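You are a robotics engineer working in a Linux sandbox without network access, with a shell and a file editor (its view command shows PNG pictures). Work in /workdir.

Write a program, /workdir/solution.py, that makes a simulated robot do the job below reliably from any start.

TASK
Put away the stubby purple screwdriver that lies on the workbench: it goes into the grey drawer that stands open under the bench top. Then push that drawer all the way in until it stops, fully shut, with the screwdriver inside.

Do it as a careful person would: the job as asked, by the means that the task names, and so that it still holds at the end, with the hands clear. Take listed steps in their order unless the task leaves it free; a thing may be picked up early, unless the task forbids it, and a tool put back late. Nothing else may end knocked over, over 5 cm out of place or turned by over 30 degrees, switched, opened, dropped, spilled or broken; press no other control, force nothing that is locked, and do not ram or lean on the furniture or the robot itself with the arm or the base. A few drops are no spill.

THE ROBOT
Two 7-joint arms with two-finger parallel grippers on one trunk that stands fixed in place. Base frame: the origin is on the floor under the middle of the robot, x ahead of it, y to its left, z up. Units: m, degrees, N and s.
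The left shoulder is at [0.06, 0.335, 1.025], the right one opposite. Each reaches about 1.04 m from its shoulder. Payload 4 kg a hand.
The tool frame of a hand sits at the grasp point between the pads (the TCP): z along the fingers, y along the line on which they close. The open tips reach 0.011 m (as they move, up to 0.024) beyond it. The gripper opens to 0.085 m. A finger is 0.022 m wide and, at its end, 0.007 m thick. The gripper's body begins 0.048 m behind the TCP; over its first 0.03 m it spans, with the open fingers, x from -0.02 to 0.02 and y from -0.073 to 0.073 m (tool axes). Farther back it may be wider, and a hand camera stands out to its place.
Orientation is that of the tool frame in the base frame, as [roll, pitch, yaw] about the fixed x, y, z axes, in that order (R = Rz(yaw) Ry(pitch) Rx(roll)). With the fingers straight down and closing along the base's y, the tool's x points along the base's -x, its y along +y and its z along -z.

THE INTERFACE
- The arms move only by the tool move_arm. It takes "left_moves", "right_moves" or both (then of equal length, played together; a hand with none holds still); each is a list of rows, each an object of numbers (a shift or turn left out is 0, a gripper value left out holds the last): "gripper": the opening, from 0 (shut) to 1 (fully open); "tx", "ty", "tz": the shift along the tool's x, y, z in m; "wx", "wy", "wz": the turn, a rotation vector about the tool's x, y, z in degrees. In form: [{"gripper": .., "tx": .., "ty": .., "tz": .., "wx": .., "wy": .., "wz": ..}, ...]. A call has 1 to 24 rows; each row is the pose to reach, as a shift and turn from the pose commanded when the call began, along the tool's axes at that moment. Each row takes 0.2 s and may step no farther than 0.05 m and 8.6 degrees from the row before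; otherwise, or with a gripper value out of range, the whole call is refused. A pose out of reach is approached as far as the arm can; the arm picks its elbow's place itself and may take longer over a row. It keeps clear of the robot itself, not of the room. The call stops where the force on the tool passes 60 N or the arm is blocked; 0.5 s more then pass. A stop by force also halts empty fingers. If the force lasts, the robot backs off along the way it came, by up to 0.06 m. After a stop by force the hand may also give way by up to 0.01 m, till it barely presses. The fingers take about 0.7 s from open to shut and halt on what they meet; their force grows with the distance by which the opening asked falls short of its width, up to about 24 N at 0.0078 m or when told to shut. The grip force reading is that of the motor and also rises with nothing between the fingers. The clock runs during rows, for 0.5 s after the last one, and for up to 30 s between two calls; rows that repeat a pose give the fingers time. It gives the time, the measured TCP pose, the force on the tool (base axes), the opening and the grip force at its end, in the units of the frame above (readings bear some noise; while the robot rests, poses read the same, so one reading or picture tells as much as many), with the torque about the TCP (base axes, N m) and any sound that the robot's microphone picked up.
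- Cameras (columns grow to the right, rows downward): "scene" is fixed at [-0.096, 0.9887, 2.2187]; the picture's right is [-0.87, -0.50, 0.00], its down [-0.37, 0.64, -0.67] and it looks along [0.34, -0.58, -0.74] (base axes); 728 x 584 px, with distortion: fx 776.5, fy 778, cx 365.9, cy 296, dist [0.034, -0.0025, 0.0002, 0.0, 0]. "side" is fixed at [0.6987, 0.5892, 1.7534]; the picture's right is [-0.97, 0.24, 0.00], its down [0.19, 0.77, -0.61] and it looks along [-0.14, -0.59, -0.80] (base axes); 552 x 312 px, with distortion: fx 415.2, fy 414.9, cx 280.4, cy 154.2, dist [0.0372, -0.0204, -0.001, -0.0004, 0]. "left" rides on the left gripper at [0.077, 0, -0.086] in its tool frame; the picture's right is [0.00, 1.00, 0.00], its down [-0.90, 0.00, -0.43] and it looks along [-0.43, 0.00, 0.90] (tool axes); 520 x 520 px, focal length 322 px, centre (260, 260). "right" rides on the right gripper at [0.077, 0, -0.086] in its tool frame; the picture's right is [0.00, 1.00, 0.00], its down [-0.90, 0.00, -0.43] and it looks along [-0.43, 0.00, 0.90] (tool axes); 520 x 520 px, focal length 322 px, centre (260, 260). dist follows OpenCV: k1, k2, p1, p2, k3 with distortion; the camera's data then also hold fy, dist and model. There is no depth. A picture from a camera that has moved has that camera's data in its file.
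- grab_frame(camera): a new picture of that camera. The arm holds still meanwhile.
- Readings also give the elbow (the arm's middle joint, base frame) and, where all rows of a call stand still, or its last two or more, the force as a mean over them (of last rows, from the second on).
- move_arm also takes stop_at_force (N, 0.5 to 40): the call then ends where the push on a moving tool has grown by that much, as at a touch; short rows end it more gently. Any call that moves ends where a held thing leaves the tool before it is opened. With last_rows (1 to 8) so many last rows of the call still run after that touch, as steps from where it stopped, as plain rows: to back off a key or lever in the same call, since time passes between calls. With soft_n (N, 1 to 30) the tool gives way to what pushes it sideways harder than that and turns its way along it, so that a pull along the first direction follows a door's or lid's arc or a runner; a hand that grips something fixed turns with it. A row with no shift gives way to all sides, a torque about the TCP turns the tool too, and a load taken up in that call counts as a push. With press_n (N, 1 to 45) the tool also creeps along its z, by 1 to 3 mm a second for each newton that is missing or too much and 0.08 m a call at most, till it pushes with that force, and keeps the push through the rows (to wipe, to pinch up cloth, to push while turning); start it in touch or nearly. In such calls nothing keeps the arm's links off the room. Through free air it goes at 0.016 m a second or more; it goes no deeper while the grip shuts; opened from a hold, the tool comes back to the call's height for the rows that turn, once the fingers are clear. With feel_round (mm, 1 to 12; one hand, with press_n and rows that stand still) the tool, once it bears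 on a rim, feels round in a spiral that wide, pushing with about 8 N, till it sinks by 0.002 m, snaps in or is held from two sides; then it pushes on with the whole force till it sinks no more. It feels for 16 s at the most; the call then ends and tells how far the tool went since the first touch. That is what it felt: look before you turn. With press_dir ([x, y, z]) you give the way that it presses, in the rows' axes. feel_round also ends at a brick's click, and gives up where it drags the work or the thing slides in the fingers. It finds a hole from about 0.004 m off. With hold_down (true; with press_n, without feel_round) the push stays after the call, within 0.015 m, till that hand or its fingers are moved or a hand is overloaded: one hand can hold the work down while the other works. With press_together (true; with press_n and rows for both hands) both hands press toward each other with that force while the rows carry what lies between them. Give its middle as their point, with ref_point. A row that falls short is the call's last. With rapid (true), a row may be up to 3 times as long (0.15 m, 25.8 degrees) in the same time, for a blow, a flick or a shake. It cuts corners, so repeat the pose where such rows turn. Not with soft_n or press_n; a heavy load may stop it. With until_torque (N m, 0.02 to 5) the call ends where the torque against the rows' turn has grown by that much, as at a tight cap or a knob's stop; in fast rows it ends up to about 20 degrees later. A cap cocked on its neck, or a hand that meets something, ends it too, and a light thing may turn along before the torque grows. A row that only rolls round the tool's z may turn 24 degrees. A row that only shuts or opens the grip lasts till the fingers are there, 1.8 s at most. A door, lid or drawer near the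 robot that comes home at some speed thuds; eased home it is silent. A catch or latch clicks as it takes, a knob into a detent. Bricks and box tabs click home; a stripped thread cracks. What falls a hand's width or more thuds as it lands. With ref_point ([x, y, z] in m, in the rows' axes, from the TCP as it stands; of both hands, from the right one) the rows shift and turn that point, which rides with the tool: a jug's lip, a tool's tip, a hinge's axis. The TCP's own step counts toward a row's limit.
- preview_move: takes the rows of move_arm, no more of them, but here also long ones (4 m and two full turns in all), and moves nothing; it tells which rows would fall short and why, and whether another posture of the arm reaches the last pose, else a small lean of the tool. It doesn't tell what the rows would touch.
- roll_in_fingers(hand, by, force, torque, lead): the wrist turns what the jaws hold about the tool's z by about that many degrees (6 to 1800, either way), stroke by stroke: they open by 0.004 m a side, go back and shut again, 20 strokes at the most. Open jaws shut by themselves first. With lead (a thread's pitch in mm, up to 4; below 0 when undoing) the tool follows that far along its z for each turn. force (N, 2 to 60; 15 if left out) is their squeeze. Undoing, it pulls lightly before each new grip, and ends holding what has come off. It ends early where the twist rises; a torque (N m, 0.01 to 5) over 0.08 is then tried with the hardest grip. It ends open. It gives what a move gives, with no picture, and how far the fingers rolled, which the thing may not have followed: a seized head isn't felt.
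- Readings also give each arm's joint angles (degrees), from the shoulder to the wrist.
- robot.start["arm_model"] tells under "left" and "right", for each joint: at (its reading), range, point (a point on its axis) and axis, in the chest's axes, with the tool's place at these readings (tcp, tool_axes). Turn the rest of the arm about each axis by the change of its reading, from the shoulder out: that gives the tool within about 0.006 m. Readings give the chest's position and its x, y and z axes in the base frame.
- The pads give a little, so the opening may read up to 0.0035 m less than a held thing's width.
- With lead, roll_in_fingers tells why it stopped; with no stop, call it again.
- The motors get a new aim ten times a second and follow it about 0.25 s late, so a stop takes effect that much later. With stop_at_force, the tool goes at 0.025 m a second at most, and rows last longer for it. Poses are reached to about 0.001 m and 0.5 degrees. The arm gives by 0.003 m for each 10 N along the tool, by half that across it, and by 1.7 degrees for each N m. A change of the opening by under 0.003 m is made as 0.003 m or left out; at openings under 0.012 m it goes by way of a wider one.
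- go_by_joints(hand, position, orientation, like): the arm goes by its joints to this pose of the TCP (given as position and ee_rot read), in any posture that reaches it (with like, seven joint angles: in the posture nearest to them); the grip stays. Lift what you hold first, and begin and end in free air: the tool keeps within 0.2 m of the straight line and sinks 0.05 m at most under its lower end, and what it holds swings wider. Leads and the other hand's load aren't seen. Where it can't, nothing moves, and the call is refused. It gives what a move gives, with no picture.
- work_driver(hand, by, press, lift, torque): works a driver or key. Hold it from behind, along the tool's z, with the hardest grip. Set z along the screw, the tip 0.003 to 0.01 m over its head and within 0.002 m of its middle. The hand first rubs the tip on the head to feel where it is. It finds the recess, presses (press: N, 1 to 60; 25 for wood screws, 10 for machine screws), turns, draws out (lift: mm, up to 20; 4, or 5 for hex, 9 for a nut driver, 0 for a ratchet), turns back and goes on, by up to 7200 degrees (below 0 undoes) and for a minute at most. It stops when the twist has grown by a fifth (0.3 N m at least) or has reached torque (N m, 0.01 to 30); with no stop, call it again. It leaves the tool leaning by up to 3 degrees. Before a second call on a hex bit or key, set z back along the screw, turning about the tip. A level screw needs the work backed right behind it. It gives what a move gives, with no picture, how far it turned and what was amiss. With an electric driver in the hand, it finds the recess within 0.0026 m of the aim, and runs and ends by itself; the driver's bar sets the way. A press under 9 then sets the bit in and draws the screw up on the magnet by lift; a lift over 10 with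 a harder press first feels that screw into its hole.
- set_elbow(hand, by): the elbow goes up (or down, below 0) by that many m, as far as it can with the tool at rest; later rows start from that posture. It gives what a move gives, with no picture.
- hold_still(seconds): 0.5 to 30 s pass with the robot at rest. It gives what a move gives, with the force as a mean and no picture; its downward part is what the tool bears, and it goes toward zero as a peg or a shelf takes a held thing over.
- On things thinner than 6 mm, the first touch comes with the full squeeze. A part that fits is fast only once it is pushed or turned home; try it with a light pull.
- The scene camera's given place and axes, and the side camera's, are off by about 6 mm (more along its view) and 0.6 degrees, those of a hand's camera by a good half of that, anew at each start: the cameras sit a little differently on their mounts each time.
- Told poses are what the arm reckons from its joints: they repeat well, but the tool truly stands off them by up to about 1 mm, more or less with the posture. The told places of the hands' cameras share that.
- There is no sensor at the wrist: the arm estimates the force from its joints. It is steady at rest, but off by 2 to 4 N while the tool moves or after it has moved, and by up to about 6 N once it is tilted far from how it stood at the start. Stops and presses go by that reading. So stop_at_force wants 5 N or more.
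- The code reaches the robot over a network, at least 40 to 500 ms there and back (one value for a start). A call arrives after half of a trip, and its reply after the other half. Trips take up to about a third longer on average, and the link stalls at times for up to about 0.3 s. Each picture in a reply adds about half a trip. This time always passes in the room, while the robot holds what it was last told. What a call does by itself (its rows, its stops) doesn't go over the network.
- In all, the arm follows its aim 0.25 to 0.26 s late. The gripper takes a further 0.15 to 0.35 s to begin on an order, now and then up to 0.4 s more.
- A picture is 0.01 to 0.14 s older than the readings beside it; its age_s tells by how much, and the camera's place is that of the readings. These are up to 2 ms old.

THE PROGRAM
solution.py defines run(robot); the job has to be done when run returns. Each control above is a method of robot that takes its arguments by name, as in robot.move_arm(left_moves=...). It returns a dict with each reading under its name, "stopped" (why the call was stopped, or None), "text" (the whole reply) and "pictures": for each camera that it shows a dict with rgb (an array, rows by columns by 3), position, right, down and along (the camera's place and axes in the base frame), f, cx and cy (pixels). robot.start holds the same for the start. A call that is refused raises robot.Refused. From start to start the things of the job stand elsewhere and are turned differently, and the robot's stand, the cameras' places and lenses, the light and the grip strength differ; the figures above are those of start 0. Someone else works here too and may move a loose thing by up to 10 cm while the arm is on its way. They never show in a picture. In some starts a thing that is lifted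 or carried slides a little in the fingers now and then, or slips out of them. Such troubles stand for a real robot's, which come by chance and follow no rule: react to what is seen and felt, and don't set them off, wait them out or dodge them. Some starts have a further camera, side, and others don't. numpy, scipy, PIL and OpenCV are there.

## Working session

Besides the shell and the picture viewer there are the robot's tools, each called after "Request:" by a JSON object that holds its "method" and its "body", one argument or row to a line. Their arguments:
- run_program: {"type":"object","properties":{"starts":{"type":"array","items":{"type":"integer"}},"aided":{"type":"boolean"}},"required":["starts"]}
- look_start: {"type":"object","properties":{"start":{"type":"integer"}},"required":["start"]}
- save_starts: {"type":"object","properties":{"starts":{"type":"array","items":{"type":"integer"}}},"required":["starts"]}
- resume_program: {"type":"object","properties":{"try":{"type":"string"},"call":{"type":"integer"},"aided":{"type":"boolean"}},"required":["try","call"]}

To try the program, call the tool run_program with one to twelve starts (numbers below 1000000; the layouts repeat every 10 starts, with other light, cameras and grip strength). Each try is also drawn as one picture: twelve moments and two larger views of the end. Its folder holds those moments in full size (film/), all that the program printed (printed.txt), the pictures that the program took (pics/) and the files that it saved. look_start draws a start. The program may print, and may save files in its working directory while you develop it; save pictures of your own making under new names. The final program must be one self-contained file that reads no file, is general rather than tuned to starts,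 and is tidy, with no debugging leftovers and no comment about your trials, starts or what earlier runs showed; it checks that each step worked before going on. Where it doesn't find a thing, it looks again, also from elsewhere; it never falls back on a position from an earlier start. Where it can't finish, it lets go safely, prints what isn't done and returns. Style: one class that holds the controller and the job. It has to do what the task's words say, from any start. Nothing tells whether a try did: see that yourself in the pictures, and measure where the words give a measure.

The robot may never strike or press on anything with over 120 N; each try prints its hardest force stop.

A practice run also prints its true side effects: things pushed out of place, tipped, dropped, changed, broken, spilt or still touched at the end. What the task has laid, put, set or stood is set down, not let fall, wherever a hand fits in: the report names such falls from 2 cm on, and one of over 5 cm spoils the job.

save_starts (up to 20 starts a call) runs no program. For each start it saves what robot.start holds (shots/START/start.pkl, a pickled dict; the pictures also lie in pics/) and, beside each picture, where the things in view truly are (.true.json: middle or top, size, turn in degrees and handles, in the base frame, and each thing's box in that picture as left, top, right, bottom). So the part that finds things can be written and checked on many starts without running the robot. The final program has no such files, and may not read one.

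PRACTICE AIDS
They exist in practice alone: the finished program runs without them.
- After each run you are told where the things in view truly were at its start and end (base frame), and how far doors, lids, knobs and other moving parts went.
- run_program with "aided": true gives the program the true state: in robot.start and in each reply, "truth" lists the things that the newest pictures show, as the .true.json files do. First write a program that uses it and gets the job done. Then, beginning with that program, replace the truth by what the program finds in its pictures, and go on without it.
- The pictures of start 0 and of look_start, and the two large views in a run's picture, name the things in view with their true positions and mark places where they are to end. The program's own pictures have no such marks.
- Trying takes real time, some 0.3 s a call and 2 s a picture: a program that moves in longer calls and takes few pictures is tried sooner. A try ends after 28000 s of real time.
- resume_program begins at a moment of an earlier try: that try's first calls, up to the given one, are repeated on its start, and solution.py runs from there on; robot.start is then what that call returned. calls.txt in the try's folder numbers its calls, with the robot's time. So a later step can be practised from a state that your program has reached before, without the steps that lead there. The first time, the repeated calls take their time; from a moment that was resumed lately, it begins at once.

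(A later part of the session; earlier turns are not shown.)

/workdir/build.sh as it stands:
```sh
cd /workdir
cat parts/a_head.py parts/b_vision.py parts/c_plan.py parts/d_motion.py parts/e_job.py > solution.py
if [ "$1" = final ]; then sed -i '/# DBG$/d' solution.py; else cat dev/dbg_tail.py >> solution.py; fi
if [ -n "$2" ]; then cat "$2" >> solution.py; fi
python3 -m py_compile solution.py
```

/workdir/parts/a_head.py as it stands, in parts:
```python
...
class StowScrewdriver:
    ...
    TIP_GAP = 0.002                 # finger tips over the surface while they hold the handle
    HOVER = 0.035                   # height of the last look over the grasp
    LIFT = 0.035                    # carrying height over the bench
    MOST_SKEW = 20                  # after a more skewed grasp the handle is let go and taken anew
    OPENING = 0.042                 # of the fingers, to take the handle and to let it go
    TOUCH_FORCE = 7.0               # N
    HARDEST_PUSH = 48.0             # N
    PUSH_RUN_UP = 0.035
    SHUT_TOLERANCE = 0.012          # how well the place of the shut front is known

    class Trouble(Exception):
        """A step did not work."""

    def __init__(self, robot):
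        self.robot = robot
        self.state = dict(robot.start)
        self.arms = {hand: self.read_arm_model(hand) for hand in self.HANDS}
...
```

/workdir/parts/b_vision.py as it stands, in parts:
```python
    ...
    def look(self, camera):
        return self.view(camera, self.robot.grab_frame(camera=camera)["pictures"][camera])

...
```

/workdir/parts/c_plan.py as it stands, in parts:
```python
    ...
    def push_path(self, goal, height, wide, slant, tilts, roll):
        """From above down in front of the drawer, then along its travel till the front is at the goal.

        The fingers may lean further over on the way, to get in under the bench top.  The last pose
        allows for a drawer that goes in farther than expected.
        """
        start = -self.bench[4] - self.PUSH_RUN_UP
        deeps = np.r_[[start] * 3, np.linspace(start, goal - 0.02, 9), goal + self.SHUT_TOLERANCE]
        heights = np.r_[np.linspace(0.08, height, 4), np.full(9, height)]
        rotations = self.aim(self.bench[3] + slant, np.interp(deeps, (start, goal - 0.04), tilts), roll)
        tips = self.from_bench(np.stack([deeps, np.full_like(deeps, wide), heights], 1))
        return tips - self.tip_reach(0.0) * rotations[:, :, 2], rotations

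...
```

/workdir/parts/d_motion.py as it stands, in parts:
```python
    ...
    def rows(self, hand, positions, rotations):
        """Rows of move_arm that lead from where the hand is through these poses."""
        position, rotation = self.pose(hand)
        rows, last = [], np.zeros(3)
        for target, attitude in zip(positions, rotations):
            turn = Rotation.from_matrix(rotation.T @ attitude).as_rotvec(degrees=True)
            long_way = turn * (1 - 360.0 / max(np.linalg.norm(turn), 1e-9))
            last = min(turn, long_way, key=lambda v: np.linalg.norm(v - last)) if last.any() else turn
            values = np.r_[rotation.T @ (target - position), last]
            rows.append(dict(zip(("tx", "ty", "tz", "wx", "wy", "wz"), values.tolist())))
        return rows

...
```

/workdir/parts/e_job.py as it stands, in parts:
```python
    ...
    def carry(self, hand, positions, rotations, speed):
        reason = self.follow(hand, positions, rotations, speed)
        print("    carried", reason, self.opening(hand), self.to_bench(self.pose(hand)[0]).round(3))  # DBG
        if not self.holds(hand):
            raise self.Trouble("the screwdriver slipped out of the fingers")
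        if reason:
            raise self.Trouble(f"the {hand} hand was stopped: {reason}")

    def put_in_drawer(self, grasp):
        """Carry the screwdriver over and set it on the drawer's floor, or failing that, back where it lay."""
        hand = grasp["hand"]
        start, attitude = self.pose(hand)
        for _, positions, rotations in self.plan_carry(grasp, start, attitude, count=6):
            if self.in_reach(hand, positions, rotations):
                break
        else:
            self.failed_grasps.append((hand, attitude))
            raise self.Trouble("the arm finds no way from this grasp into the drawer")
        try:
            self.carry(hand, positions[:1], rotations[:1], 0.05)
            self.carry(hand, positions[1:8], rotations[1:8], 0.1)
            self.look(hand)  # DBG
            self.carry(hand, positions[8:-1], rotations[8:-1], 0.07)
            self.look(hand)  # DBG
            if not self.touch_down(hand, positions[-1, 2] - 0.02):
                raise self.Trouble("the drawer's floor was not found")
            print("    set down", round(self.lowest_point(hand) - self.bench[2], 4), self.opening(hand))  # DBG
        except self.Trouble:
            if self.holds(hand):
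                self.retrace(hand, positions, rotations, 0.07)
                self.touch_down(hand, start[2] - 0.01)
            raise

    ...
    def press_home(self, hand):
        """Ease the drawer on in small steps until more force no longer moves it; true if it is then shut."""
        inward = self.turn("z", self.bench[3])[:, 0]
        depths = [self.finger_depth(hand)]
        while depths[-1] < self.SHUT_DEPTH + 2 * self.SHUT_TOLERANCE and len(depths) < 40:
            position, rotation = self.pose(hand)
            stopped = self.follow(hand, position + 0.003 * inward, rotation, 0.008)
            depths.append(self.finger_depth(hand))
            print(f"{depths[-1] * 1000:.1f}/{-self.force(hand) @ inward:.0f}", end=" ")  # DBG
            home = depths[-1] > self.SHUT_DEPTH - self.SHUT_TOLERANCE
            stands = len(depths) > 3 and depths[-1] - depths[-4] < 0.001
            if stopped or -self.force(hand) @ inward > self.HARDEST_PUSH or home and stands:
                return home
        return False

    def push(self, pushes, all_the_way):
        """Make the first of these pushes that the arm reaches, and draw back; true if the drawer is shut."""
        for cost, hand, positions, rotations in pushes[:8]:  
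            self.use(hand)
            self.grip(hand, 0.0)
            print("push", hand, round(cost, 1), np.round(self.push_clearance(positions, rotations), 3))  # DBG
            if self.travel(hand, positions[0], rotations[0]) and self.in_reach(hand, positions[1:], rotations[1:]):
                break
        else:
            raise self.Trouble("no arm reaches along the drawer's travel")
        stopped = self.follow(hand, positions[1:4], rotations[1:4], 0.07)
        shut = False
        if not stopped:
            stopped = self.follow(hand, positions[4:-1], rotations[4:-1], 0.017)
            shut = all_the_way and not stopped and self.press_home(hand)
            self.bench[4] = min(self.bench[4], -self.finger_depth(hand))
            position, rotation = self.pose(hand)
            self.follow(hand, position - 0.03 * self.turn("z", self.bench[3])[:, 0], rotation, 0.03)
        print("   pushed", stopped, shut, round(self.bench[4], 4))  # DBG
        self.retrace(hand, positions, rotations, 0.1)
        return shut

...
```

Request:
{"method": "run_program", "body": {
  "starts": [10,11,12,13,14,15,16,17,18,19]
}}

```text
start 10: the program ran to its end; ended at 117 s after 49 calls; force stops 0; side effects: none; picture: runs/006_start10/film.png
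truly, at the start (base frame, m): purple stubby screwdriver middle [0.867, -0.052, 0.871], turned 79.0 degrees; left workbench drawer middle [0.641, 0.005, 0.735], slid to 0.27 (shut 0.0, open 0.565)
truly, at the end (base frame, m): purple stubby screwdriver middle [0.824, 0.028, 0.718], turned 90.0 degrees; left workbench drawer middle [0.911, 0.005, 0.735], slid to -0.0 (shut 0.0, open 0.565)
truly, parts that move: left workbench drawer slides from 0 (shut) to 565 (open) mm: 270 at the start, -0 to 270 on the way, -0 at the end; relay tester key slides from 0 (shut) to 2 (open) mm: -0 at the start, -0 to -0 on the way, -0 at the end; fuse tester key slides from 0 (shut) to 2 (open) mm: -0 at the start, -0 to -0 on the way, -0 at the end; right air box clip turns from 0 (shut) to 70 (open) degrees: -0 at the start, -0 to -0 on the way, -0 at the end
Done: the screwdriver is in the drawer and the drawer is shut.

start 11: the program ran to its end; ended at 98 s after 46 calls; force stops 0; side effects: none; picture: runs/006_start11/film.png
truly, at the start (base frame, m): purple stubby screwdriver middle [0.733, 0.381, 0.871], turned 147.0 degrees; left workbench drawer inside top [0.6, 0.254, 0.707], turned -45.0 degrees; left workbench drawer middle [0.52, 0.174, 0.735], slid to 0.27 (shut 0.0, open 0.565); new air filter middle [0.636, 0.594, 0.89], turned -45.0 degrees; new blue fifteen amp fuse middle [0.75, 0.453, 0.875], turned -45.0 degrees
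truly, at the end (base frame, m): purple stubby screwdriver middle [0.73, 0.224, 0.718], turned 135.0 degrees; left workbench drawer middle [0.711, 0.365, 0.735], slid to -0.0 (shut 0.0, open 0.565)
truly, parts that move: left workbench drawer slides from 0 (shut) to 565 (open) mm: 270 at the start, -0 to 270 on the way, -0 at the end; fuse tester key slides from 0 (shut) to 2 (open) mm: -0 at the start, -0 to -0 on the way, -0 at the end; relay tester key slides from 0 (shut) to 2 (open) mm: -0 at the start, -0 to -0 on the way, -0 at the end; right air box clip turns from 0 (shut) to 70 (open) degrees: -0 at the start, -0 to -0 on the way, -0 at the end; middle workbench drawer slides from 0 (shut) to 565 (open) mm: 0 at the start, 0 to 0 on the way, 0 at the end
Done: the screwdriver is in the drawer and the drawer is shut.

start 12: the program ran to its end; ended at 109 s after 50 calls; force stops 0; side effects: none; picture: runs/006_start12/film.png
truly, at the start (base frame, m): purple stubby screwdriver middle [0.907, 0.016, 0.871], turned -9.0 degrees; left workbench drawer middle [0.641, 0.005, 0.735], slid to 0.27 (shut 0.0, open 0.565)
truly, at the end (base frame, m): purple stubby screwdriver middle [0.819, 0.002, 0.718], turned -90.0 degrees; left workbench drawer middle [0.911, 0.005, 0.735], slid to -0.0 (shut 0.0, open 0.565)
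truly, parts that move: left workbench drawer slides from 0 (shut) to 565 (open) mm: 270 at the start, -0 to 270 on the way, -0 at the end; fuse tester key slides from 0 (shut) to 2 (open) mm: -0 at the start, -0 to -0 on the way, -0 at the end; relay tester key slides from 0 (shut) to 2 (open) mm: -0 at the start, -0 to -0 on the way, -0 at the end; middle workbench drawer slides from 0 (shut) to 565 (open) mm: 0 at the start, 0 to 0 on the way, 0 at the end
Done: the screwdriver is in the drawer and the drawer is shut.

start 13: the program ran to its end; ended at 97 s after 49 calls; force stops 0; side effects: none; picture: runs/006_start13/film.png
truly, at the start (base frame, m): purple stubby screwdriver middle [0.72, 0.06, 0.871], turned -46.0 degrees; left workbench drawer inside top [0.6, 0.254, 0.707], turned -45.0 degrees; left workbench drawer middle [0.52, 0.175, 0.735], slid to 0.27 (shut 0.0, open 0.565)
truly, at the end (base frame, m): purple stubby screwdriver middle [0.735, 0.208, 0.718], turned -45.0 degrees; left workbench drawer middle [0.711, 0.366, 0.735], slid to -0.0 (shut 0.0, open 0.565)
truly, parts that move: left workbench drawer slides from 0 (shut) to 565 (open) mm: 270 at the start, -0 to 270 on the way, -0 at the end; relay tester key slides from 0 (shut) to 2 (open) mm: -0 at the start, -0 to -0 on the way, -0 at the end; fuse tester key slides from 0 (shut) to 2 (open) mm: -0 at the start, -0 to -0 on the way, -0 at the end; middle workbench drawer slides from 0 (shut) to 565 (open) mm: 0 at the start, 0 to 0 on the way, 0 at the end
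Done: the screwdriver is in the drawer and the drawer is shut.

start 14: the program ran to its end; ended at 95 s after 43 calls; force stops 0; side effects: none; picture: runs/006_start14/film.png
truly, at the start (base frame, m): purple stubby screwdriver middle [0.642, -0.107, 0.871], turned 5.0 degrees; left workbench drawer middle [0.528, -0.167, 0.735], slid to 0.27 (shut 0.0, open 0.565); test pen key middle [0.552, -0.629, 0.88], slid to -0.0 (shut 0.0, open 0.002); relay tester key middle [0.649, -0.564, 0.89], slid to -0.0 (shut 0.0, open 0.002); brake fluid test pen middle [0.508, -0.672, 0.87], turned -135.0 degrees; fuse tester key middle [0.734, -0.479, 0.89], slid to -0.0 (shut 0.0, open 0.002); relay tester middle [0.672, -0.587, 0.879], turned -135.0 degrees
truly, at the end (base frame, m): purple stubby screwdriver middle [0.674, -0.284, 0.718], turned 45.0 degrees; left workbench drawer middle [0.719, -0.358, 0.735], slid to -0.0 (shut 0.0, open 0.565)
truly, parts that move: left workbench drawer slides from 0 (shut) to 565 (open) mm: 270 at the start, -0 to 270 on the way, -0 at the end; test pen key slides from 0 (shut) to 2 (open) mm: -0 at the start, -0 to -0 on the way, -0 at the end; relay tester key slides from 0 (shut) to 2 (open) mm: -0 at the start, -0 to -0 on the way, -0 at the end; fuse tester key slides from 0 (shut) to 2 (open) mm: -0 at the start, -0 to -0 on the way, -0 at the end
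Done: the screwdriver is in the drawer and the drawer is shut.

start 15: the program ran to its end; ended at 103 s after 47 calls; force stops 0; side effects: none; picture: runs/006_start15/film.png
truly, at the start (base frame, m): purple stubby screwdriver middle [0.454, -0.377, 0.871], turned 15.0 degrees; left workbench drawer inside top [0.608, -0.317, 0.707], turned -135.0 degrees; left workbench drawer middle [0.528, -0.237, 0.735], slid to 0.27 (shut 0.0, open 0.565); test pen key middle [0.552, -0.7, 0.88], slid to -0.0 (shut 0.0, open 0.002); brake fluid test pen middle [0.509, -0.743, 0.87], turned -135.0 degrees; relay tester key middle [0.649, -0.635, 0.89], slid to -0.0 (shut 0.0, open 0.002); relay tester middle [0.672, -0.657, 0.879], turned -135.0 degrees; fuse tester key middle [0.734, -0.55, 0.89], slid to -0.0 (shut 0.0, open 0.002)
truly, at the end (base frame, m): purple stubby screwdriver middle [0.663, -0.362, 0.718], turned 45.0 degrees; left workbench drawer middle [0.719, -0.428, 0.735], slid to -0.0 (shut 0.0, open 0.565)
truly, parts that move: left workbench drawer slides from 0 (shut) to 565 (open) mm: 270 at the start, -0 to 270 on the way, -0 at the end; test pen key slides from 0 (shut) to 2 (open) mm: -0 at the start, -0 to -0 on the way, -0 at the end; relay tester key slides from 0 (shut) to 2 (open) mm: -0 at the start, -0 to -0 on the way, -0 at the end; fuse tester key slides from 0 (shut) to 2 (open) mm: -0 at the start, -0 to -0 on the way, -0 at the end; middle workbench drawer slides from 0 (shut) to 565 (open) mm: 0 at the start, 0 to 0 on the way, 0 at the end
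Done: the screwdriver is in the drawer and the drawer is shut.

start 16: the program ran to its end; ended at 94 s after 46 calls; force stops 0; side effects: none; picture: runs/006_start16/film.png
truly, at the start (base frame, m): purple stubby screwdriver middle [0.675, -0.069, 0.871], turned 52.0 degrees; left workbench drawer inside top [0.608, -0.246, 0.707], turned -135.0 degrees; left workbench drawer middle [0.528, -0.167, 0.735], slid to 0.27 (shut 0.0, open 0.565); relay tester key middle [0.649, -0.564, 0.89], slid to -0.0 (shut 0.0, open 0.002); fuse tester key middle [0.734, -0.479, 0.89], slid to -0.0 (shut 0.0, open 0.002); relay tester middle [0.672, -0.587, 0.879], turned -135.0 degrees; fuse tester middle [0.757, -0.502, 0.879], turned -135.0 degrees; new blue fifteen amp fuse middle [0.806, -0.396, 0.875], turned -135.0 degrees; brake fluid test pen middle [0.509, -0.672, 0.87], turned -135.0 degrees; fifteen amp spare fuse holder middle [0.806, -0.396, 0.866], turned -135.0 degrees
truly, at the end (base frame, m): purple stubby screwdriver middle [0.752, -0.202, 0.718], turned 45.0 degrees; left workbench drawer middle [0.719, -0.358, 0.735], slid to -0.0 (shut 0.0, open 0.565)
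truly, parts that move: left workbench drawer slides from 0 (shut) to 565 (open) mm: 270 at the start, -0 to 270 on the way, -0 at the end; relay tester key slides from 0 (shut) to 2 (open) mm: -0 at the start, -0 to -0 on the way, -0 at the end; fuse tester key slides from 0 (shut) to 2 (open) mm: -0 at the start, -0 to -0 on the way, -0 at the end
Done: the screwdriver is in the drawer and the drawer is shut.

start 17: the program ran to its end; ended at 103 s after 46 calls; force stops 0; side effects: none; picture: runs/006_start17/film.png
truly, at the start (base frame, m): purple stubby screwdriver middle [0.408, -0.384, 0.871], turned -87.0 degrees; left workbench drawer middle [0.528, -0.167, 0.735], slid to 0.27 (shut 0.0, open 0.565); test pen key middle [0.552, -0.629, 0.88], slid to -0.0 (shut 0.0, open 0.002); relay tester key middle [0.649, -0.564, 0.89], slid to -0.0 (shut 0.0, open 0.002); brake fluid test pen middle [0.508, -0.672, 0.87], turned -135.0 degrees; fuse tester key middle [0.734, -0.479, 0.89], slid to -0.0 (shut 0.0, open 0.002); relay tester middle [0.672, -0.587, 0.879], turned -135.0 degrees
truly, at the end (base frame, m): purple stubby screwdriver middle [0.646, -0.306, 0.718], turned -135.0 degrees; left workbench drawer middle [0.719, -0.358, 0.735], slid to -0.0 (shut 0.0, open 0.565)
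truly, parts that move: left workbench drawer slides from 0 (shut) to 565 (open) mm: 270 at the start, -0 to 270 on the way, -0 at the end; test pen key slides from 0 (shut) to 2 (open) mm: -0 at the start, -0 to -0 on the way, -0 at the end; relay tester key slides from 0 (shut) to 2 (open) mm: -0 at the start, -0 to -0 on the way, -0 at the end; fuse tester key slides from 0 (shut) to 2 (open) mm: -0 at the start, -0 to -0 on the way, -0 at the end; middle workbench drawer slides from 0 (shut) to 565 (open) mm: 0 at the start, 0 to 0 on the way, 0 at the end
Done: the screwdriver is in the drawer and the drawer is shut.

start 18: the program ran to its end; ended at 98 s after 45 calls; force stops 0; side effects: none; picture: runs/006_start18/film.png
truly, at the start (base frame, m): purple stubby screwdriver middle [0.652, 0.099, 0.871], turned -145.0 degrees; left workbench drawer middle [0.541, 0.205, 0.735], slid to 0.27 (shut 0.0, open 0.565)
truly, at the end (base frame, m): purple stubby screwdriver middle [0.723, 0.193, 0.718], turned -90.0 degrees; left workbench drawer middle [0.811, 0.205, 0.735], slid to -0.0 (shut 0.0, open 0.565)
truly, parts that move: left workbench drawer slides from 0 (shut) to 565 (open) mm: 270 at the start, -0 to 270 on the way, -0 at the end; fuse tester key slides from 0 (shut) to 2 (open) mm: -0 at the start, -0 to -0 on the way, -0 at the end; relay tester key slides from 0 (shut) to 2 (open) mm: -0 at the start, -0 to -0 on the way, -0 at the end; middle workbench drawer slides from 0 (shut) to 565 (open) mm: 0 at the start, 0 to 0 on the way, 0 at the end
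Done: the screwdriver is in the drawer and the drawer is shut.

start 19: the program ran to its end; ended at 121 s after 48 calls; force stops 0; side effects: none; picture: runs/006_start19/film.png
truly, at the start (base frame, m): purple stubby screwdriver middle [0.792, 0.2, 0.871], turned -72.0 degrees; left workbench drawer inside top [0.671, 0.325, 0.707], turned -45.0 degrees; left workbench drawer middle [0.591, 0.245, 0.735], slid to 0.27 (shut 0.0, open 0.565); new air filter middle [0.707, 0.665, 0.89], turned -45.0 degrees; new blue fifteen amp fuse middle [0.82, 0.524, 0.875], turned -45.0 degrees; fifteen amp spare fuse holder middle [0.82, 0.524, 0.866], turned -45.0 degrees
truly, at the end (base frame, m): purple stubby screwdriver middle [0.703, 0.343, 0.718], turned -90.0 degrees; left workbench drawer middle [0.782, 0.436, 0.735], slid to -0.0 (shut 0.0, open 0.565)
truly, parts that move: left workbench drawer slides from 0 (shut) to 565 (open) mm: 270 at the start, -0 to 270 on the way, -0 at the end; fuse tester key slides from 0 (shut) to 2 (open) mm: -0 at the start, -0 to -0 on the way, -0 at the end; relay tester key slides from 0 (shut) to 2 (open) mm: -0 at the start, -0 to -0 on the way, -0 at the end; middle workbench drawer slides from 0 (shut) to 565 (open) mm: 0 at the start, 0 to 0 on the way, 0 at the end
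Done: the screwdriver is in the drawer and the drawer is shut.
```

```bash
cd /workdir && ls runs/006_start10; for i in 10 12 16 18; do echo == $i; cat runs/006_start$i/dbg.txt | cut -c1-150; done; grep -h -E "set down|correction|closed" runs/006_start1*/dbg.txt | paste - - - | cut -c1-130;  grep -h -E "pushed" runs/006_start1*/dbg.txt
```

```text
calls.txt
dbg.txt
film
film.png
pics
printed.txt
solution.py
== 10
first fit 4.48 [ 0.667   0.0047  0.8496 -0.4178  0.2227]
second fit [ 0.6485  0.0072  0.8729 -0.4973  0.2076] 0.71 3.71
seen bench [ 0.21  -0.072  0.011] 80 0.77 0.61
grasp right -20.0 20.0 50.0 180.0 0.054 13.25
    sighting [ 0.8618 -0.0745  0.8839] 77.8 0.79
    sighting [ 0.8616 -0.0728  0.8839] 78.1 0.8
    touch 0.8595 [0.3 2.  5.7] stopped in row 9 (right hand): the force on the tool changed
    touch 0.8595 [0.6 2.1 5.8] stopped in row 7 (right hand): the force on the tool changed
    sighting [ 0.8631 -0.0706  0.8705] 78.2 0.95
    correction [0.0018 0.0029 0.0046]
    closed 0.0218 42.4 0.8617
    carried None 0.0218 [ 0.211 -0.084  0.062]
    carried None 0.0218 [ 0.06  -0.009  0.06 ]
    carried None 0.0218 [-0.095 -0.01  -0.089]
    touch 0.7087 [-0.1  1.   3.7] stopped in row 16 (right hand): the force on the tool change
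    touch 0.7086 [-0.7  1.   3.5] stopped in row 5 (right hand): the force on the tool changed
    set down -0.1509 0.0218
seen drawer [-0.093 -0.    -0.142] 90 1.0 0.35
push right 2.4 [0.036 0.022]
42.7/8 47.5/7 52.0/6 55.0/5 56.0/9 56.7/14 56.7/21 56.6/26    pushed None True -0.0566
Done: the screwdriver is in the drawer and the drawer is shut.
== 12
first fit 4.5 [0.6294 0.0073 0.879  0.46   0.1945]
second fit [0.6414 0.007  0.862  0.3449 0.2043] 0.81 4.97
seen bench [0.255 0.012 0.011] 166 0.54 0.67
grasp left 180.0 0.0 40.0 180.0 0.042 4.0
    sighting [0.8953 0.0153 0.873 ] 170.2 0.78
    sighting [0.8976 0.0157 0.873 ] 169.7 0.78
    touch 0.8601 [-1.1  0.3 -0.9] stopped in row 6 (left hand): the force on the tool changed 
    touch 0.8601 [-1.5  0.2  2.2] stopped in row 8 (left hand): the force on the tool changed 
    sighting [0.8979 0.0149 0.8711] 170.7 0.81
    correction [ 0.0004 -0.0008  0.0034]
    closed 0.022 33.5 0.8615
    carried None 0.022 [0.248 0.008 0.062]
    carried None 0.022 [0.06  0.009 0.062]
    carried None 0.022 [-0.093  0.009 -0.088]
    touch 0.7161 [-0.1 -0.5 -0.6] stopped in row 14 (left hand): the force on the tool changed
    touch 0.716 [-0.6  0.1  0.8] stopped in row 5 (left hand): the force on the tool changed 
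    set down -0.1442 0.022
seen drawer [-0.096  0.004 -0.142] 90 0.92 0.36
push left 2.4 [0.038 0.023]
42.3/9 45.8/9 49.4/8 54.2/7 59.0/3 62.6/5 64.0/8 64.0/14 64.0/19 64.0/26    pushed None True -0.064
Done: the screwdriver is in the drawer and the drawer is shut.
== 16
first fit 4.35 [  0.5327  -0.1692   0.8667 -44.8823   0.2072]
second fit [  0.5355  -0.1714   0.8651 -45.2764   0.2097] 0.93 4.95
seen bench [0.032 0.161 0.011] 51 0.86 0.42
grasp right 0.0 0.0 10.0 180.0 0.042 0.25
    sighting [ 0.6712 -0.0813  0.8761] 51.4 0.87
    sighting [ 0.6712 -0.0801  0.8761] 51.1 0.87
    touch 0.8605 [ 0.2 -0.6  2.5] stopped in row 7 (right hand): the force on the tool changed
    touch 0.8605 [ 0.1 -0.2  2.1] stopped in row 7 (right hand): the force on the tool changed
    sighting [ 0.6703 -0.0815  0.8715] 50.5 0.94
    correction [-0.0013 -0.0004  0.0038]
    closed 0.0221 40.7 0.8621
    carried None 0.0221 [0.031 0.157 0.063]
    carried None 0.0221 [0.06  0.117 0.062]
    carried None 0.0221 [-0.095  0.117 -0.088]
    touch 0.7128 [0.4 0.  0.4] stopped in row 15 (right hand): the force on the tool change
    touch 0.7128 [ 0.5 -0.3  0.3] stopped in row 6 (right hand): the force on the tool changed
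    set down -0.1478 0.0221
seen drawer [-0.091  0.118 -0.142] -136 1.01 0.34
push right 2.4 [0.036 0.026]
47.4/8 51.6/6 54.5/7 55.2/10 55.9/13 56.2/17 56.2/21    pushed None True -0.0562
Done: the screwdriver is in the drawer and the drawer is shut.
== 18
first fit 4.51 [0.5573 0.204  0.8536 0.2198 0.2173]
second fit [0.5514 0.2071 0.863  0.2251 0.2122] 0.85 5.16
seen bench [ 0.112 -0.097  0.011] -144 0.65 0.51
grasp left 180.0 0.0 10.0 0.0 0.042 0.25
    sighting [0.6667 0.1053 0.874 ] -144.7 0.85
    sighting [0.6648 0.1045 0.874 ] -143.3 0.79
    touch 0.8606 [0.4 0.9 3. ] stopped in row 6 (left hand): the force on the tool changed 
    touch 0.8606 [-0.2  0.6  2.4] stopped in row 7 (left hand): the force on the tool changed 
    sighting [0.6657 0.1058 0.8716] -143.0 0.74
    correction [-0.0002  0.0025  0.0038]
    closed 0.022 31.3 0.8627
    carried None 0.022 [ 0.111 -0.103  0.063]
    carried None 0.022 [ 0.06  -0.003  0.064]
    carried None 0.022 [-0.097 -0.002 -0.089]
    touch 0.7091 [0.4 1.2 2. ] stopped in row 15 (left hand): the force on the tool changed
    touch 0.7091 [0.7 1.3 1.1] stopped in row 5 (left hand): the force on the tool changed 
    set down -0.1516 0.022
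seen drawer [-0.095  0.002 -0.142] 90 0.94 0.33
push left 7.4 [0.036 0.015]
49.3/9 52.7/7 54.1/12 54.5/16 54.5/23 54.5/30    pushed None True -0.0545
Done: the screwdriver is in the drawer and the drawer is shut.
    correction [0.0018 0.0029 0.0046]	    closed 0.0218 42.4 0.8617	    set down -0.1509 0.0218
    correction [-0.0002  0.0003  0.0038]	    closed 0.022 31.6 0.8606	    set down -0.1514 0.022
    correction [ 0.0004 -0.0008  0.0034]	    closed 0.022 33.5 0.8615	    set down -0.1442 0.022
    correction [-0.0034  0.0035  0.0038]	    closed 0.022 27.5 0.8619	    set down -0.1506 0.022
    correction [0.0043 0.0004 0.0039]	    closed 0.0216 40.5 0.8622	    set down -0.1516 0.0216
    correction [ 0.0007 -0.0008  0.004 ]	    closed 0.0218 34.8 0.8617	    set down -0.1513 0.0218
    correction [-0.0013 -0.0004  0.0038]	    closed 0.0221 40.7 0.8621	    set down -0.1478 0.0221
    correction [-0.0008  0.0003  0.0038]	    closed 0.0219 35.5 0.8612	    set down -0.1515 0.0219
    correction [-0.0002  0.0025  0.0038]	    closed 0.022 31.3 0.8627	    set down -0.1516 0.022
    correction [0.0003 0.0006 0.0046]	    closed 0.0219 30.5 0.8615	    set down -0.1513 0.0219
42.7/8 47.5/7 52.0/6 55.0/5 56.0/9 56.7/14 56.7/21 56.6/26    pushed None True -0.0566
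48.8/9 52.7/8 55.4/8 56.5/11 57.0/14 57.0/19 57.1/23    pushed None True -0.0571
42.3/9 45.8/9 49.4/8 54.2/7 59.0/3 62.6/5 64.0/8 64.0/14 64.0/19 64.0/26    pushed None True -0.064
45.1/10 48.0/11 52.2/8 56.3/8 60.9/6 65.2/4 66.4/7 67.4/10 67.4/14 67.4/19    pushed None True -0.0674
48.4/19 49.9/22 50.0/25 50.1/30 50.1/35    pushed None True -0.0501
47.9/6 52.0/3 54.2/3 55.9/6 57.0/9 57.0/13 57.0/18 56.9/23    pushed None True -0.0569
47.4/8 51.6/6 54.5/7 55.2/10 55.9/13 56.2/17 56.2/21    pushed None True -0.0562
47.2/7 51.2/6 55.6/5 56.4/8 57.2/11 57.4/15 57.4/20    pushed None True -0.0574
49.3/9 52.7/7 54.1/12 54.5/16 54.5/23 54.5/30    pushed None True -0.0545
47.9/3 51.0/2 56.2/2 57.1/5 58.2/9 58.3/14 58.3/19 58.3/22    pushed None True -0.0583
```

```bash
cd /workdir && python3 - <<'E'
import cv2,glob,numpy as np
def pick(run,idx):
    fs=sorted(f for f in glob.glob(f'/workdir/runs/{run}/pics/*.png') if not f.split('/')[-1].startswith('000'))
    return [cv2.imread(fs[i])[170:450,130:390] for i in idx]
cv2.imwrite('/workdir/pics/m1.png',np.vstack([np.hstack(pick(r,[3,4,5,6])) for r in ('006_start12','006_start16','006_start10')]))
E
cat runs/006_start10/calls.txt | tr '\n' ';' | sed 's/move_arm/m/g; s/ s / /g' | cut -c1-900
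```

```text
1 4.8 go_by_joints;2 10.1 go_by_joints;3 10.5 grab_frame;4 15.4 go_by_joints;5 19.8 go_by_joints;6 20.2 preview_move;7 21.9 m;8 22.3 grab_frame;9 22.9 preview_move;10 25.2 m;11 25.6 grab_frame;12 27.1 m;13 30.8 m;14 33.6 m;15 35.9 m;16 36.3 grab_frame;17 38.0 m;18 39.7 m;19 40.1 preview_move;20 41.8 m;21 44.5 m;22 44.9 grab_frame;23 50.4 m;24 50.9 grab_frame;25 55.1 m;26 57.1 m;27 58.8 m;28 61.7 m;29 62.1 grab_frame;30 64.5 m;31 68.3 go_by_joints;32 72.1 go_by_joints;33 72.5 preview_move;34 76.8 m;35 81.9 m;36 87.0 m;37 92.1 m;38 97.2 m;39 98.5 m;40 99.8 m;41 101.2 m;42 102.5 m;43 103.8 m;44 105.1 m;45 106.3 m;46 107.6 m;47 109.8 m;48 113.4 m;49 116.9 m;
```

View /workdir/pics/m1.png

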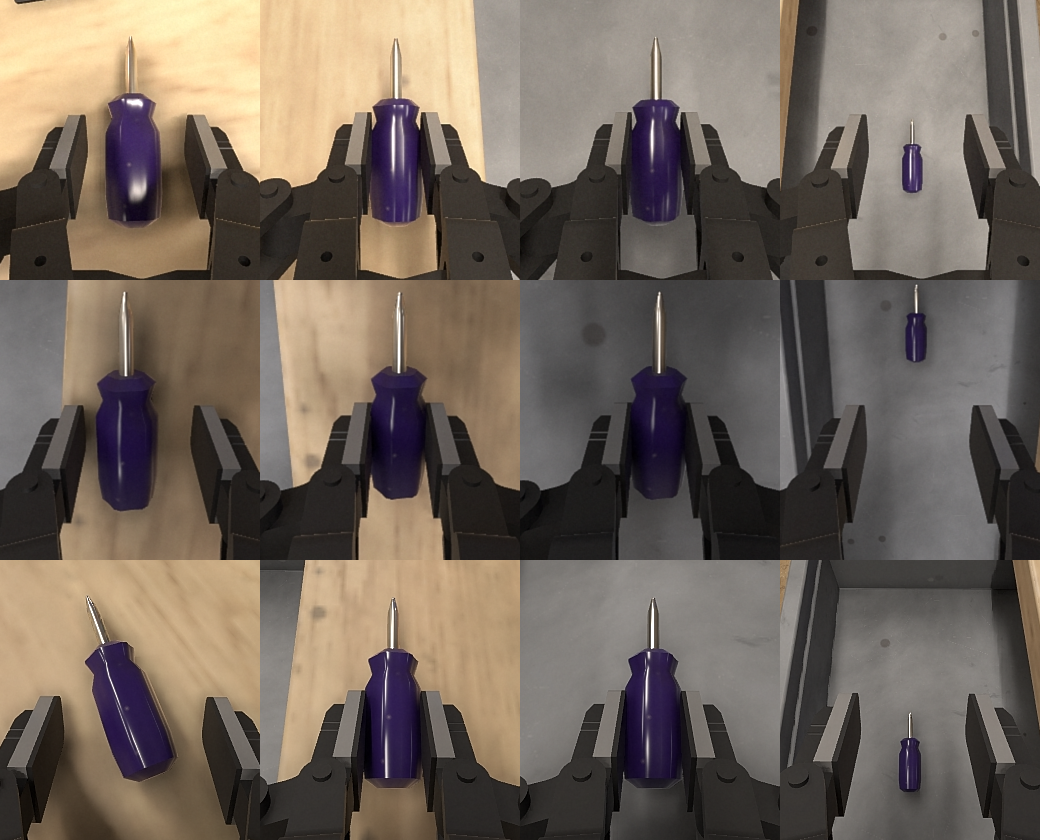

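```bash
cd /workdir && python3 - <<'E'
def sub(p,a,b):
    s=open(p).read(); assert s.count(a)==1,(p,a); open(p,'w').write(s.replace(a,b))
sub('parts/a_head.py','SHUT_TOLERANCE = 0.012 ','SHUT_TOLERANCE = 0.02  ')
sub('parts/c_plan.py','np.linspace(start, goal - 0.02, 9), goal + self.SHUT_TOLERANCE]','np.linspace(start, goal - 0.03, 9), goal + 0.012]')
sub('parts/e_job.py','self.SHUT_DEPTH + 2 * self.SHUT_TOLERANCE','self.SHUT_DEPTH + 1.5 * self.SHUT_TOLERANCE')
sub('parts/e_job.py','pushes[:8]:  ','pushes[:8]:')
sub('parts/e_job.py','''            self.carry(hand, positions[:1], rotations[:1], 0.05)
''','''            self.look(hand)  # DBG
            self.carry(hand, positions[:1], rotations[:1], 0.05)
''')
E
sh build.sh
```

```text
(no output)
```

Request:
{"method": "run_program", "body": {
  "starts": [120,231,342,453,564,675,786,897,908,1019,2022,3032]
}}

```text
start 120: the program ran to its end; ended at 110 s after 57 calls; force stops 0; side effects: none; picture: runs/007_start120/film.png
truly, at the start (base frame, m): purple stubby screwdriver middle [0.867, -0.052, 0.871], turned 79.0 degrees; left workbench drawer inside top [0.754, 0.005, 0.707], turned -90.0 degrees; left workbench drawer middle [0.641, 0.005, 0.735], slid to 0.27 (shut 0.0, open 0.565)
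truly, at the end (base frame, m): purple stubby screwdriver middle [0.813, 0.023, 0.718], turned 90.0 degrees; left workbench drawer middle [0.911, 0.005, 0.735], slid to -0.0 (shut 0.0, open 0.565)
truly, parts that move: left workbench drawer slides from 0 (shut) to 565 (open) mm: 270 at the start, -0 to 270 on the way, -0 at the end; relay tester key slides from 0 (shut) to 2 (open) mm: -0 at the start, -0 to -0 on the way, -0 at the end; fuse tester key slides from 0 (shut) to 2 (open) mm: -0 at the start, -0 to -0 on the way, -0 at the end; right air box clip turns from 0 (shut) to 70 (open) degrees: -0 at the start, -0 to -0 on the way, -0 at the end
Done: the screwdriver is in the drawer and the drawer is shut.

start 231: the program ran to its end; ended at 123 s after 53 calls; force stops 0; side effects: none; picture: runs/007_start231/film.png
truly, at the start (base frame, m): purple stubby screwdriver middle [0.733, 0.382, 0.871], turned 147.0 degrees; left workbench drawer inside top [0.6, 0.254, 0.707], turned -45.0 degrees; left workbench drawer middle [0.52, 0.175, 0.735], slid to 0.27 (shut 0.0, open 0.565); new air filter middle [0.636, 0.594, 0.89], turned -45.0 degrees; new blue fifteen amp fuse middle [0.749, 0.453, 0.875], turned -45.0 degrees; fifteen amp spare fuse holder middle [0.749, 0.453, 0.866], turned -45.0 degrees; new green thirty amp fuse middle [0.799, 0.502, 0.875], turned -45.0 degrees; thirty amp spare fuse holder middle [0.799, 0.502, 0.866], turned -45.0 degrees; fuse tester key middle [0.833, 0.381, 0.89], slid to -0.0 (shut 0.0, open 0.002); fuse tester middle [0.855, 0.403, 0.879], turned -45.0 degrees
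truly, at the end (base frame, m): purple stubby screwdriver middle [0.657, 0.295, 0.718], turned -45.0 degrees; left workbench drawer middle [0.711, 0.366, 0.735], slid to -0.0 (shut 0.0, open 0.565)
truly, parts that move: left workbench drawer slides from 0 (shut) to 565 (open) mm: 270 at the start, -0 to 270 on the way, -0 at the end; fuse tester key slides from 0 (shut) to 2 (open) mm: -0 at the start, -0 to -0 on the way, -0 at the end; relay tester key slides from 0 (shut) to 2 (open) mm: -0 at the start, -0 to -0 on the way, -0 at the end; right air box clip turns from 0 (shut) to 70 (open) degrees: -0 at the start, -0 to -0 on the way, -0 at the end; middle workbench drawer slides from 0 (shut) to 565 (open) mm: 0 at the start, 0 to 0 on the way, 0 at the end
Done: the screwdriver is in the drawer and the drawer is shut.

start 342: the program ran to its end; ended at 109 s after 51 calls; force stops 0; side effects: none; picture: runs/007_start342/film.png
truly, at the start (base frame, m): purple stubby screwdriver middle [0.907, 0.016, 0.871], turned -9.0 degrees; left workbench drawer inside top [0.754, 0.005, 0.707], turned -90.0 degrees; left workbench drawer middle [0.641, 0.005, 0.735], slid to 0.27 (shut 0.0, open 0.565)
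truly, at the end (base frame, m): purple stubby screwdriver middle [0.825, -0.008, 0.718], turned -89.0 degrees; left workbench drawer middle [0.911, 0.005, 0.735], slid to -0.0 (shut 0.0, open 0.565)
truly, parts that move: left workbench drawer slides from 0 (shut) to 565 (open) mm: 270 at the start, -0 to 270 on the way, -0 at the end; fuse tester key slides from 0 (shut) to 2 (open) mm: -0 at the start, -0 to -0 on the way, -0 at the end; relay tester key slides from 0 (shut) to 2 (open) mm: -0 at the start, -0 to -0 on the way, -0 at the end; middle workbench drawer slides from 0 (shut) to 565 (open) mm: 0 at the start, 0 to 0 on the way, 0 at the end
Done: the screwdriver is in the drawer and the drawer is shut.

start 453: the program ran to its end; ended at 97 s after 50 calls; force stops 0; side effects: none; picture: runs/007_start453/film.png
truly, at the start (base frame, m): purple stubby screwdriver middle [0.72, 0.059, 0.871], turned -46.0 degrees; left workbench drawer middle [0.52, 0.174, 0.735], slid to 0.27 (shut 0.0, open 0.565); new blue fifteen amp fuse middle [0.75, 0.453, 0.875], turned -45.0 degrees; fifteen amp spare fuse holder middle [0.75, 0.453, 0.866], turned -45.0 degrees; new air filter middle [0.636, 0.594, 0.89], turned -45.0 degrees; fuse tester key middle [0.833, 0.38, 0.89], slid to -0.0 (shut 0.0, open 0.002)
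truly, at the end (base frame, m): purple stubby screwdriver middle [0.748, 0.204, 0.718], turned -45.0 degrees; left workbench drawer middle [0.711, 0.365, 0.735], slid to -0.0 (shut 0.0, open 0.565)
truly, parts that move: left workbench drawer slides from 0 (shut) to 565 (open) mm: 270 at the start, -0 to 270 on the way, -0 at the end; fuse tester key slides from 0 (shut) to 2 (open) mm: -0 at the start, -0 to -0 on the way, -0 at the end; middle workbench drawer slides from 0 (shut) to 565 (open) mm: 0 at the start, 0 to 0 on the way, 0 at the end
Done: the screwdriver is in the drawer and the drawer is shut.

start 564: the program ran to its end; ended at 103 s after 51 calls; force stops 0; side effects: none; picture: runs/007_start564/film.png
truly, at the start (base frame, m): purple stubby screwdriver middle [0.642, -0.107, 0.871], turned 5.0 degrees; left workbench drawer middle [0.528, -0.167, 0.735], slid to 0.27 (shut 0.0, open 0.565)
truly, at the end (base frame, m): purple stubby screwdriver middle [0.666, -0.282, 0.718], turned 44.0 degrees; left workbench drawer middle [0.719, -0.358, 0.735], slid to -0.0 (shut 0.0, open 0.565)
truly, parts that move: left workbench drawer slides from 0 (shut) to 565 (open) mm: 270 at the start, -0 to 270 on the way, -0 at the end; fuse tester key slides from 0 (shut) to 2 (open) mm: -0 at the start, -0 to -0 on the way, -0 at the end; relay tester key slides from 0 (shut) to 2 (open) mm: -0 at the start, -0 to -0 on the way, -0 at the end; test pen key slides from 0 (shut) to 2 (open) mm: -0 at the start, -0 to -0 on the way, -0 at the end
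Done: the screwdriver is in the drawer and the drawer is shut.

start 675: the program ran to its end; ended at 122 s after 51 calls; force stops 0; side effects: none; picture: runs/007_start675/film.png
truly, at the start (base frame, m): purple stubby screwdriver middle [0.454, -0.377, 0.871], turned 15.0 degrees; left workbench drawer middle [0.528, -0.237, 0.735], slid to 0.27 (shut 0.0, open 0.565); test pen key middle [0.552, -0.7, 0.88], slid to -0.0 (shut 0.0, open 0.002); brake fluid test pen middle [0.509, -0.743, 0.87], turned -135.0 degrees; relay tester key middle [0.649, -0.635, 0.89], slid to -0.0 (shut 0.0, open 0.002); relay tester middle [0.672, -0.657, 0.879], turned -135.0 degrees; fuse tester key middle [0.734, -0.55, 0.89], slid to -0.0 (shut 0.0, open 0.002); brass hose union middle [0.531, -0.826, 0.872], turned -135.0 degrees
truly, at the end (base frame, m): purple stubby screwdriver middle [0.673, -0.351, 0.718], turned 46.0 degrees; left workbench drawer middle [0.719, -0.428, 0.735], slid to -0.0 (shut 0.0, open 0.565)
truly, parts that move: left workbench drawer slides from 0 (shut) to 565 (open) mm: 270 at the start, -0 to 270 on the way, -0 at the end; test pen key slides from 0 (shut) to 2 (open) mm: -0 at the start, -0 to -0 on the way, -0 at the end; relay tester key slides from 0 (shut) to 2 (open) mm: -0 at the start, -0 to -0 on the way, -0 at the end; fuse tester key slides from 0 (shut) to 2 (open) mm: -0 at the start, -0 to -0 on the way, -0 at the end
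Done: the screwdriver is in the drawer and the drawer is shut.

start 786: the program ran to its end; ended at 93 s after 51 calls; force stops 0; side effects: none; picture: runs/007_start786/film.png
truly, at the start (base frame, m): purple stubby screwdriver middle [0.675, -0.069, 0.871], turned 52.0 degrees; left workbench drawer middle [0.528, -0.167, 0.735], slid to 0.27 (shut 0.0, open 0.565)
truly, at the end (base frame, m): purple stubby screwdriver middle [0.75, -0.197, 0.718], turned 45.0 degrees; left workbench drawer middle [0.719, -0.358, 0.735], slid to -0.0 (shut 0.0, open 0.565)
truly, parts that move: left workbench drawer slides from 0 (shut) to 565 (open) mm: 270 at the start, -0 to 270 on the way, -0 at the end; fuse tester key slides from 0 (shut) to 2 (open) mm: -0 at the start, -0 to -0 on the way, -0 at the end; relay tester key slides from 0 (shut) to 2 (open) mm: -0 at the start, -0 to -0 on the way, -0 at the end
Done: the screwdriver is in the drawer and the drawer is shut.

start 897: the program ran to its end; ended at 112 s after 51 calls; force stops 0; side effects: none; picture: runs/007_start897/film.png
truly, at the start (base frame, m): purple stubby screwdriver middle [0.408, -0.384, 0.871], turned -87.0 degrees; left workbench drawer inside top [0.608, -0.247, 0.707], turned -135.0 degrees; left workbench drawer middle [0.528, -0.167, 0.735], slid to 0.27 (shut 0.0, open 0.565); test pen key middle [0.552, -0.629, 0.88], slid to -0.0 (shut 0.0, open 0.002); relay tester key middle [0.649, -0.564, 0.89], slid to -0.0 (shut 0.0, open 0.002); brake fluid test pen middle [0.508, -0.672, 0.87], turned -135.0 degrees; relay tester middle [0.672, -0.587, 0.879], turned -135.0 degrees; fuse tester key middle [0.734, -0.479, 0.89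], slid to -0.0 (shut 0.0, open 0.002); brass hose union middle [0.531, -0.755, 0.872], turned -135.0 degrees; fuse tester middle [0.757, -0.502, 0.879], turned -135.0 degrees; breather valve middle [0.616, -0.728, 0.872], turned -135.0 degrees
truly, at the end (base frame, m): purple stubby screwdriver middle [0.643, -0.31, 0.718], turned -134.0 degrees; left workbench drawer middle [0.719, -0.358, 0.735], slid to -0.0 (shut 0.0, open 0.565)
truly, parts that move: left workbench drawer slides from 0 (shut) to 565 (open) mm: 270 at the start, -0 to 270 on the way, -0 at the end; test pen key slides from 0 (shut) to 2 (open) mm: -0 at the start, -0 to -0 on the way, -0 at the end; relay tester key slides from 0 (shut) to 2 (open) mm: -0 at the start, -0 to -0 on the way, -0 at the end; fuse tester key slides from 0 (shut) to 2 (open) mm: -0 at the start, -0 to -0 on the way, -0 at the end; middle workbench drawer slides from 0 (shut) to 565 (open) mm: 0 at the start, 0 to 0 on the way, 0 at the end
Done: the screwdriver is in the drawer and the drawer is shut.

start 908: the program ran to its end; ended at 121 s after 58 calls; force stops 0; side effects: none; picture: runs/007_start908/film.png
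truly, at the start (base frame, m): purple stubby screwdriver middle [0.652, 0.099, 0.871], turned -145.0 degrees; left workbench drawer middle [0.541, 0.205, 0.735], slid to 0.27 (shut 0.0, open 0.565)
truly, at the end (base frame, m): purple stubby screwdriver middle [0.721, 0.19, 0.718], turned -89.0 degrees; left workbench drawer middle [0.811, 0.205, 0.735], slid to -0.0 (shut 0.0, open 0.565)
truly, parts that move: left workbench drawer slides from 0 (shut) to 565 (open) mm: 270 at the start, -0 to 270 on the way, -0 at the end; fuse tester key slides from 0 (shut) to 2 (open) mm: -0 at the start, -0 to -0 on the way, -0 at the end; relay tester key slides from 0 (shut) to 2 (open) mm: -0 at the start, -0 to -0 on the way, -0 at the end; middle workbench drawer slides from 0 (shut) to 565 (open) mm: 0 at the start, 0 to 0 on the way, 0 at the end
Done: the screwdriver is in the drawer and the drawer is shut.

start 1019: the program ran to its end; ended at 105 s after 53 calls; force stops 0; side effects: none; picture: runs/007_start1019/film.png
truly, at the start (base frame, m): purple stubby screwdriver middle [0.792, 0.2, 0.871], turned -72.0 degrees; left workbench drawer inside top [0.671, 0.325, 0.707], turned -45.0 degrees; left workbench drawer middle [0.591, 0.245, 0.735], slid to 0.27 (shut 0.0, open 0.565)
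truly, at the end (base frame, m): purple stubby screwdriver middle [0.706, 0.34, 0.718], turned -91.0 degrees; left workbench drawer middle [0.782, 0.436, 0.735], slid to -0.0 (shut 0.0, open 0.565)
truly, parts that move: left workbench drawer slides from 0 (shut) to 565 (open) mm: 270 at the start, 0 to 270 on the way, -0 at the end; fuse tester key slides from 0 (shut) to 2 (open) mm: -0 at the start, -0 to -0 on the way, -0 at the end; middle workbench drawer slides from 0 (shut) to 565 (open) mm: 0 at the start, 0 to 0 on the way, 0 at the end
Done: the screwdriver is in the drawer and the drawer is shut.

start 2022: the program ran to its end; ended at 101 s after 52 calls; force stops 0; side effects: none; picture: runs/007_start2022/film.png
truly, at the start (base frame, m): purple stubby screwdriver middle [0.907, 0.016, 0.871], turned -9.0 degrees; left workbench drawer inside top [0.754, 0.005, 0.707], turned -90.0 degrees; left workbench drawer middle [0.641, 0.005, 0.735], slid to 0.27 (shut 0.0, open 0.565)
truly, at the end (base frame, m): purple stubby screwdriver middle [0.822, -0.011, 0.718], turned -90.0 degrees; left workbench drawer middle [0.911, 0.005, 0.735], slid to -0.0 (shut 0.0, open 0.565)
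truly, parts that move: left workbench drawer slides from 0 (shut) to 565 (open) mm: 270 at the start, -0 to 270 on the way, -0 at the end; fuse tester key slides from 0 (shut) to 2 (open) mm: -0 at the start, -0 to -0 on the way, -0 at the end; relay tester key slides from 0 (shut) to 2 (open) mm: -0 at the start, -0 to -0 on the way, -0 at the end; middle workbench drawer slides from 0 (shut) to 565 (open) mm: 0 at the start, 0 to 0 on the way, 0 at the end
Done: the screwdriver is in the drawer and the drawer is shut.

start 3032: the program ran to its end; ended at 109 s after 53 calls; force stops 0; side effects: none; picture: runs/007_start3032/film.png
truly, at the start (base frame, m): purple stubby screwdriver middle [0.907, 0.016, 0.871], turned -9.0 degrees; left workbench drawer middle [0.641, 0.005, 0.735], slid to 0.27 (shut 0.0, open 0.565)
truly, at the end (base frame, m): purple stubby screwdriver middle [0.825, -0.007, 0.718], turned -90.0 degrees; left workbench drawer middle [0.911, 0.005, 0.735], slid to -0.0 (shut 0.0, open 0.565)
truly, parts that move: left workbench drawer slides from 0 (shut) to 565 (open) mm: 270 at the start, -0 to 270 on the way, -0 at the end; fuse tester key slides from 0 (shut) to 2 (open) mm: -0 at the start, -0 to -0 on the way, -0 at the end; relay tester key slides from 0 (shut) to 2 (open) mm: -0 at the start, -0 to -0 on the way, -0 at the end; middle workbench drawer slides from 0 (shut) to 565 (open) mm: 0 at the start, 0 to 0 on the way, 0 at the end
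Done: the screwdriver is in the drawer and the drawer is shut.
```

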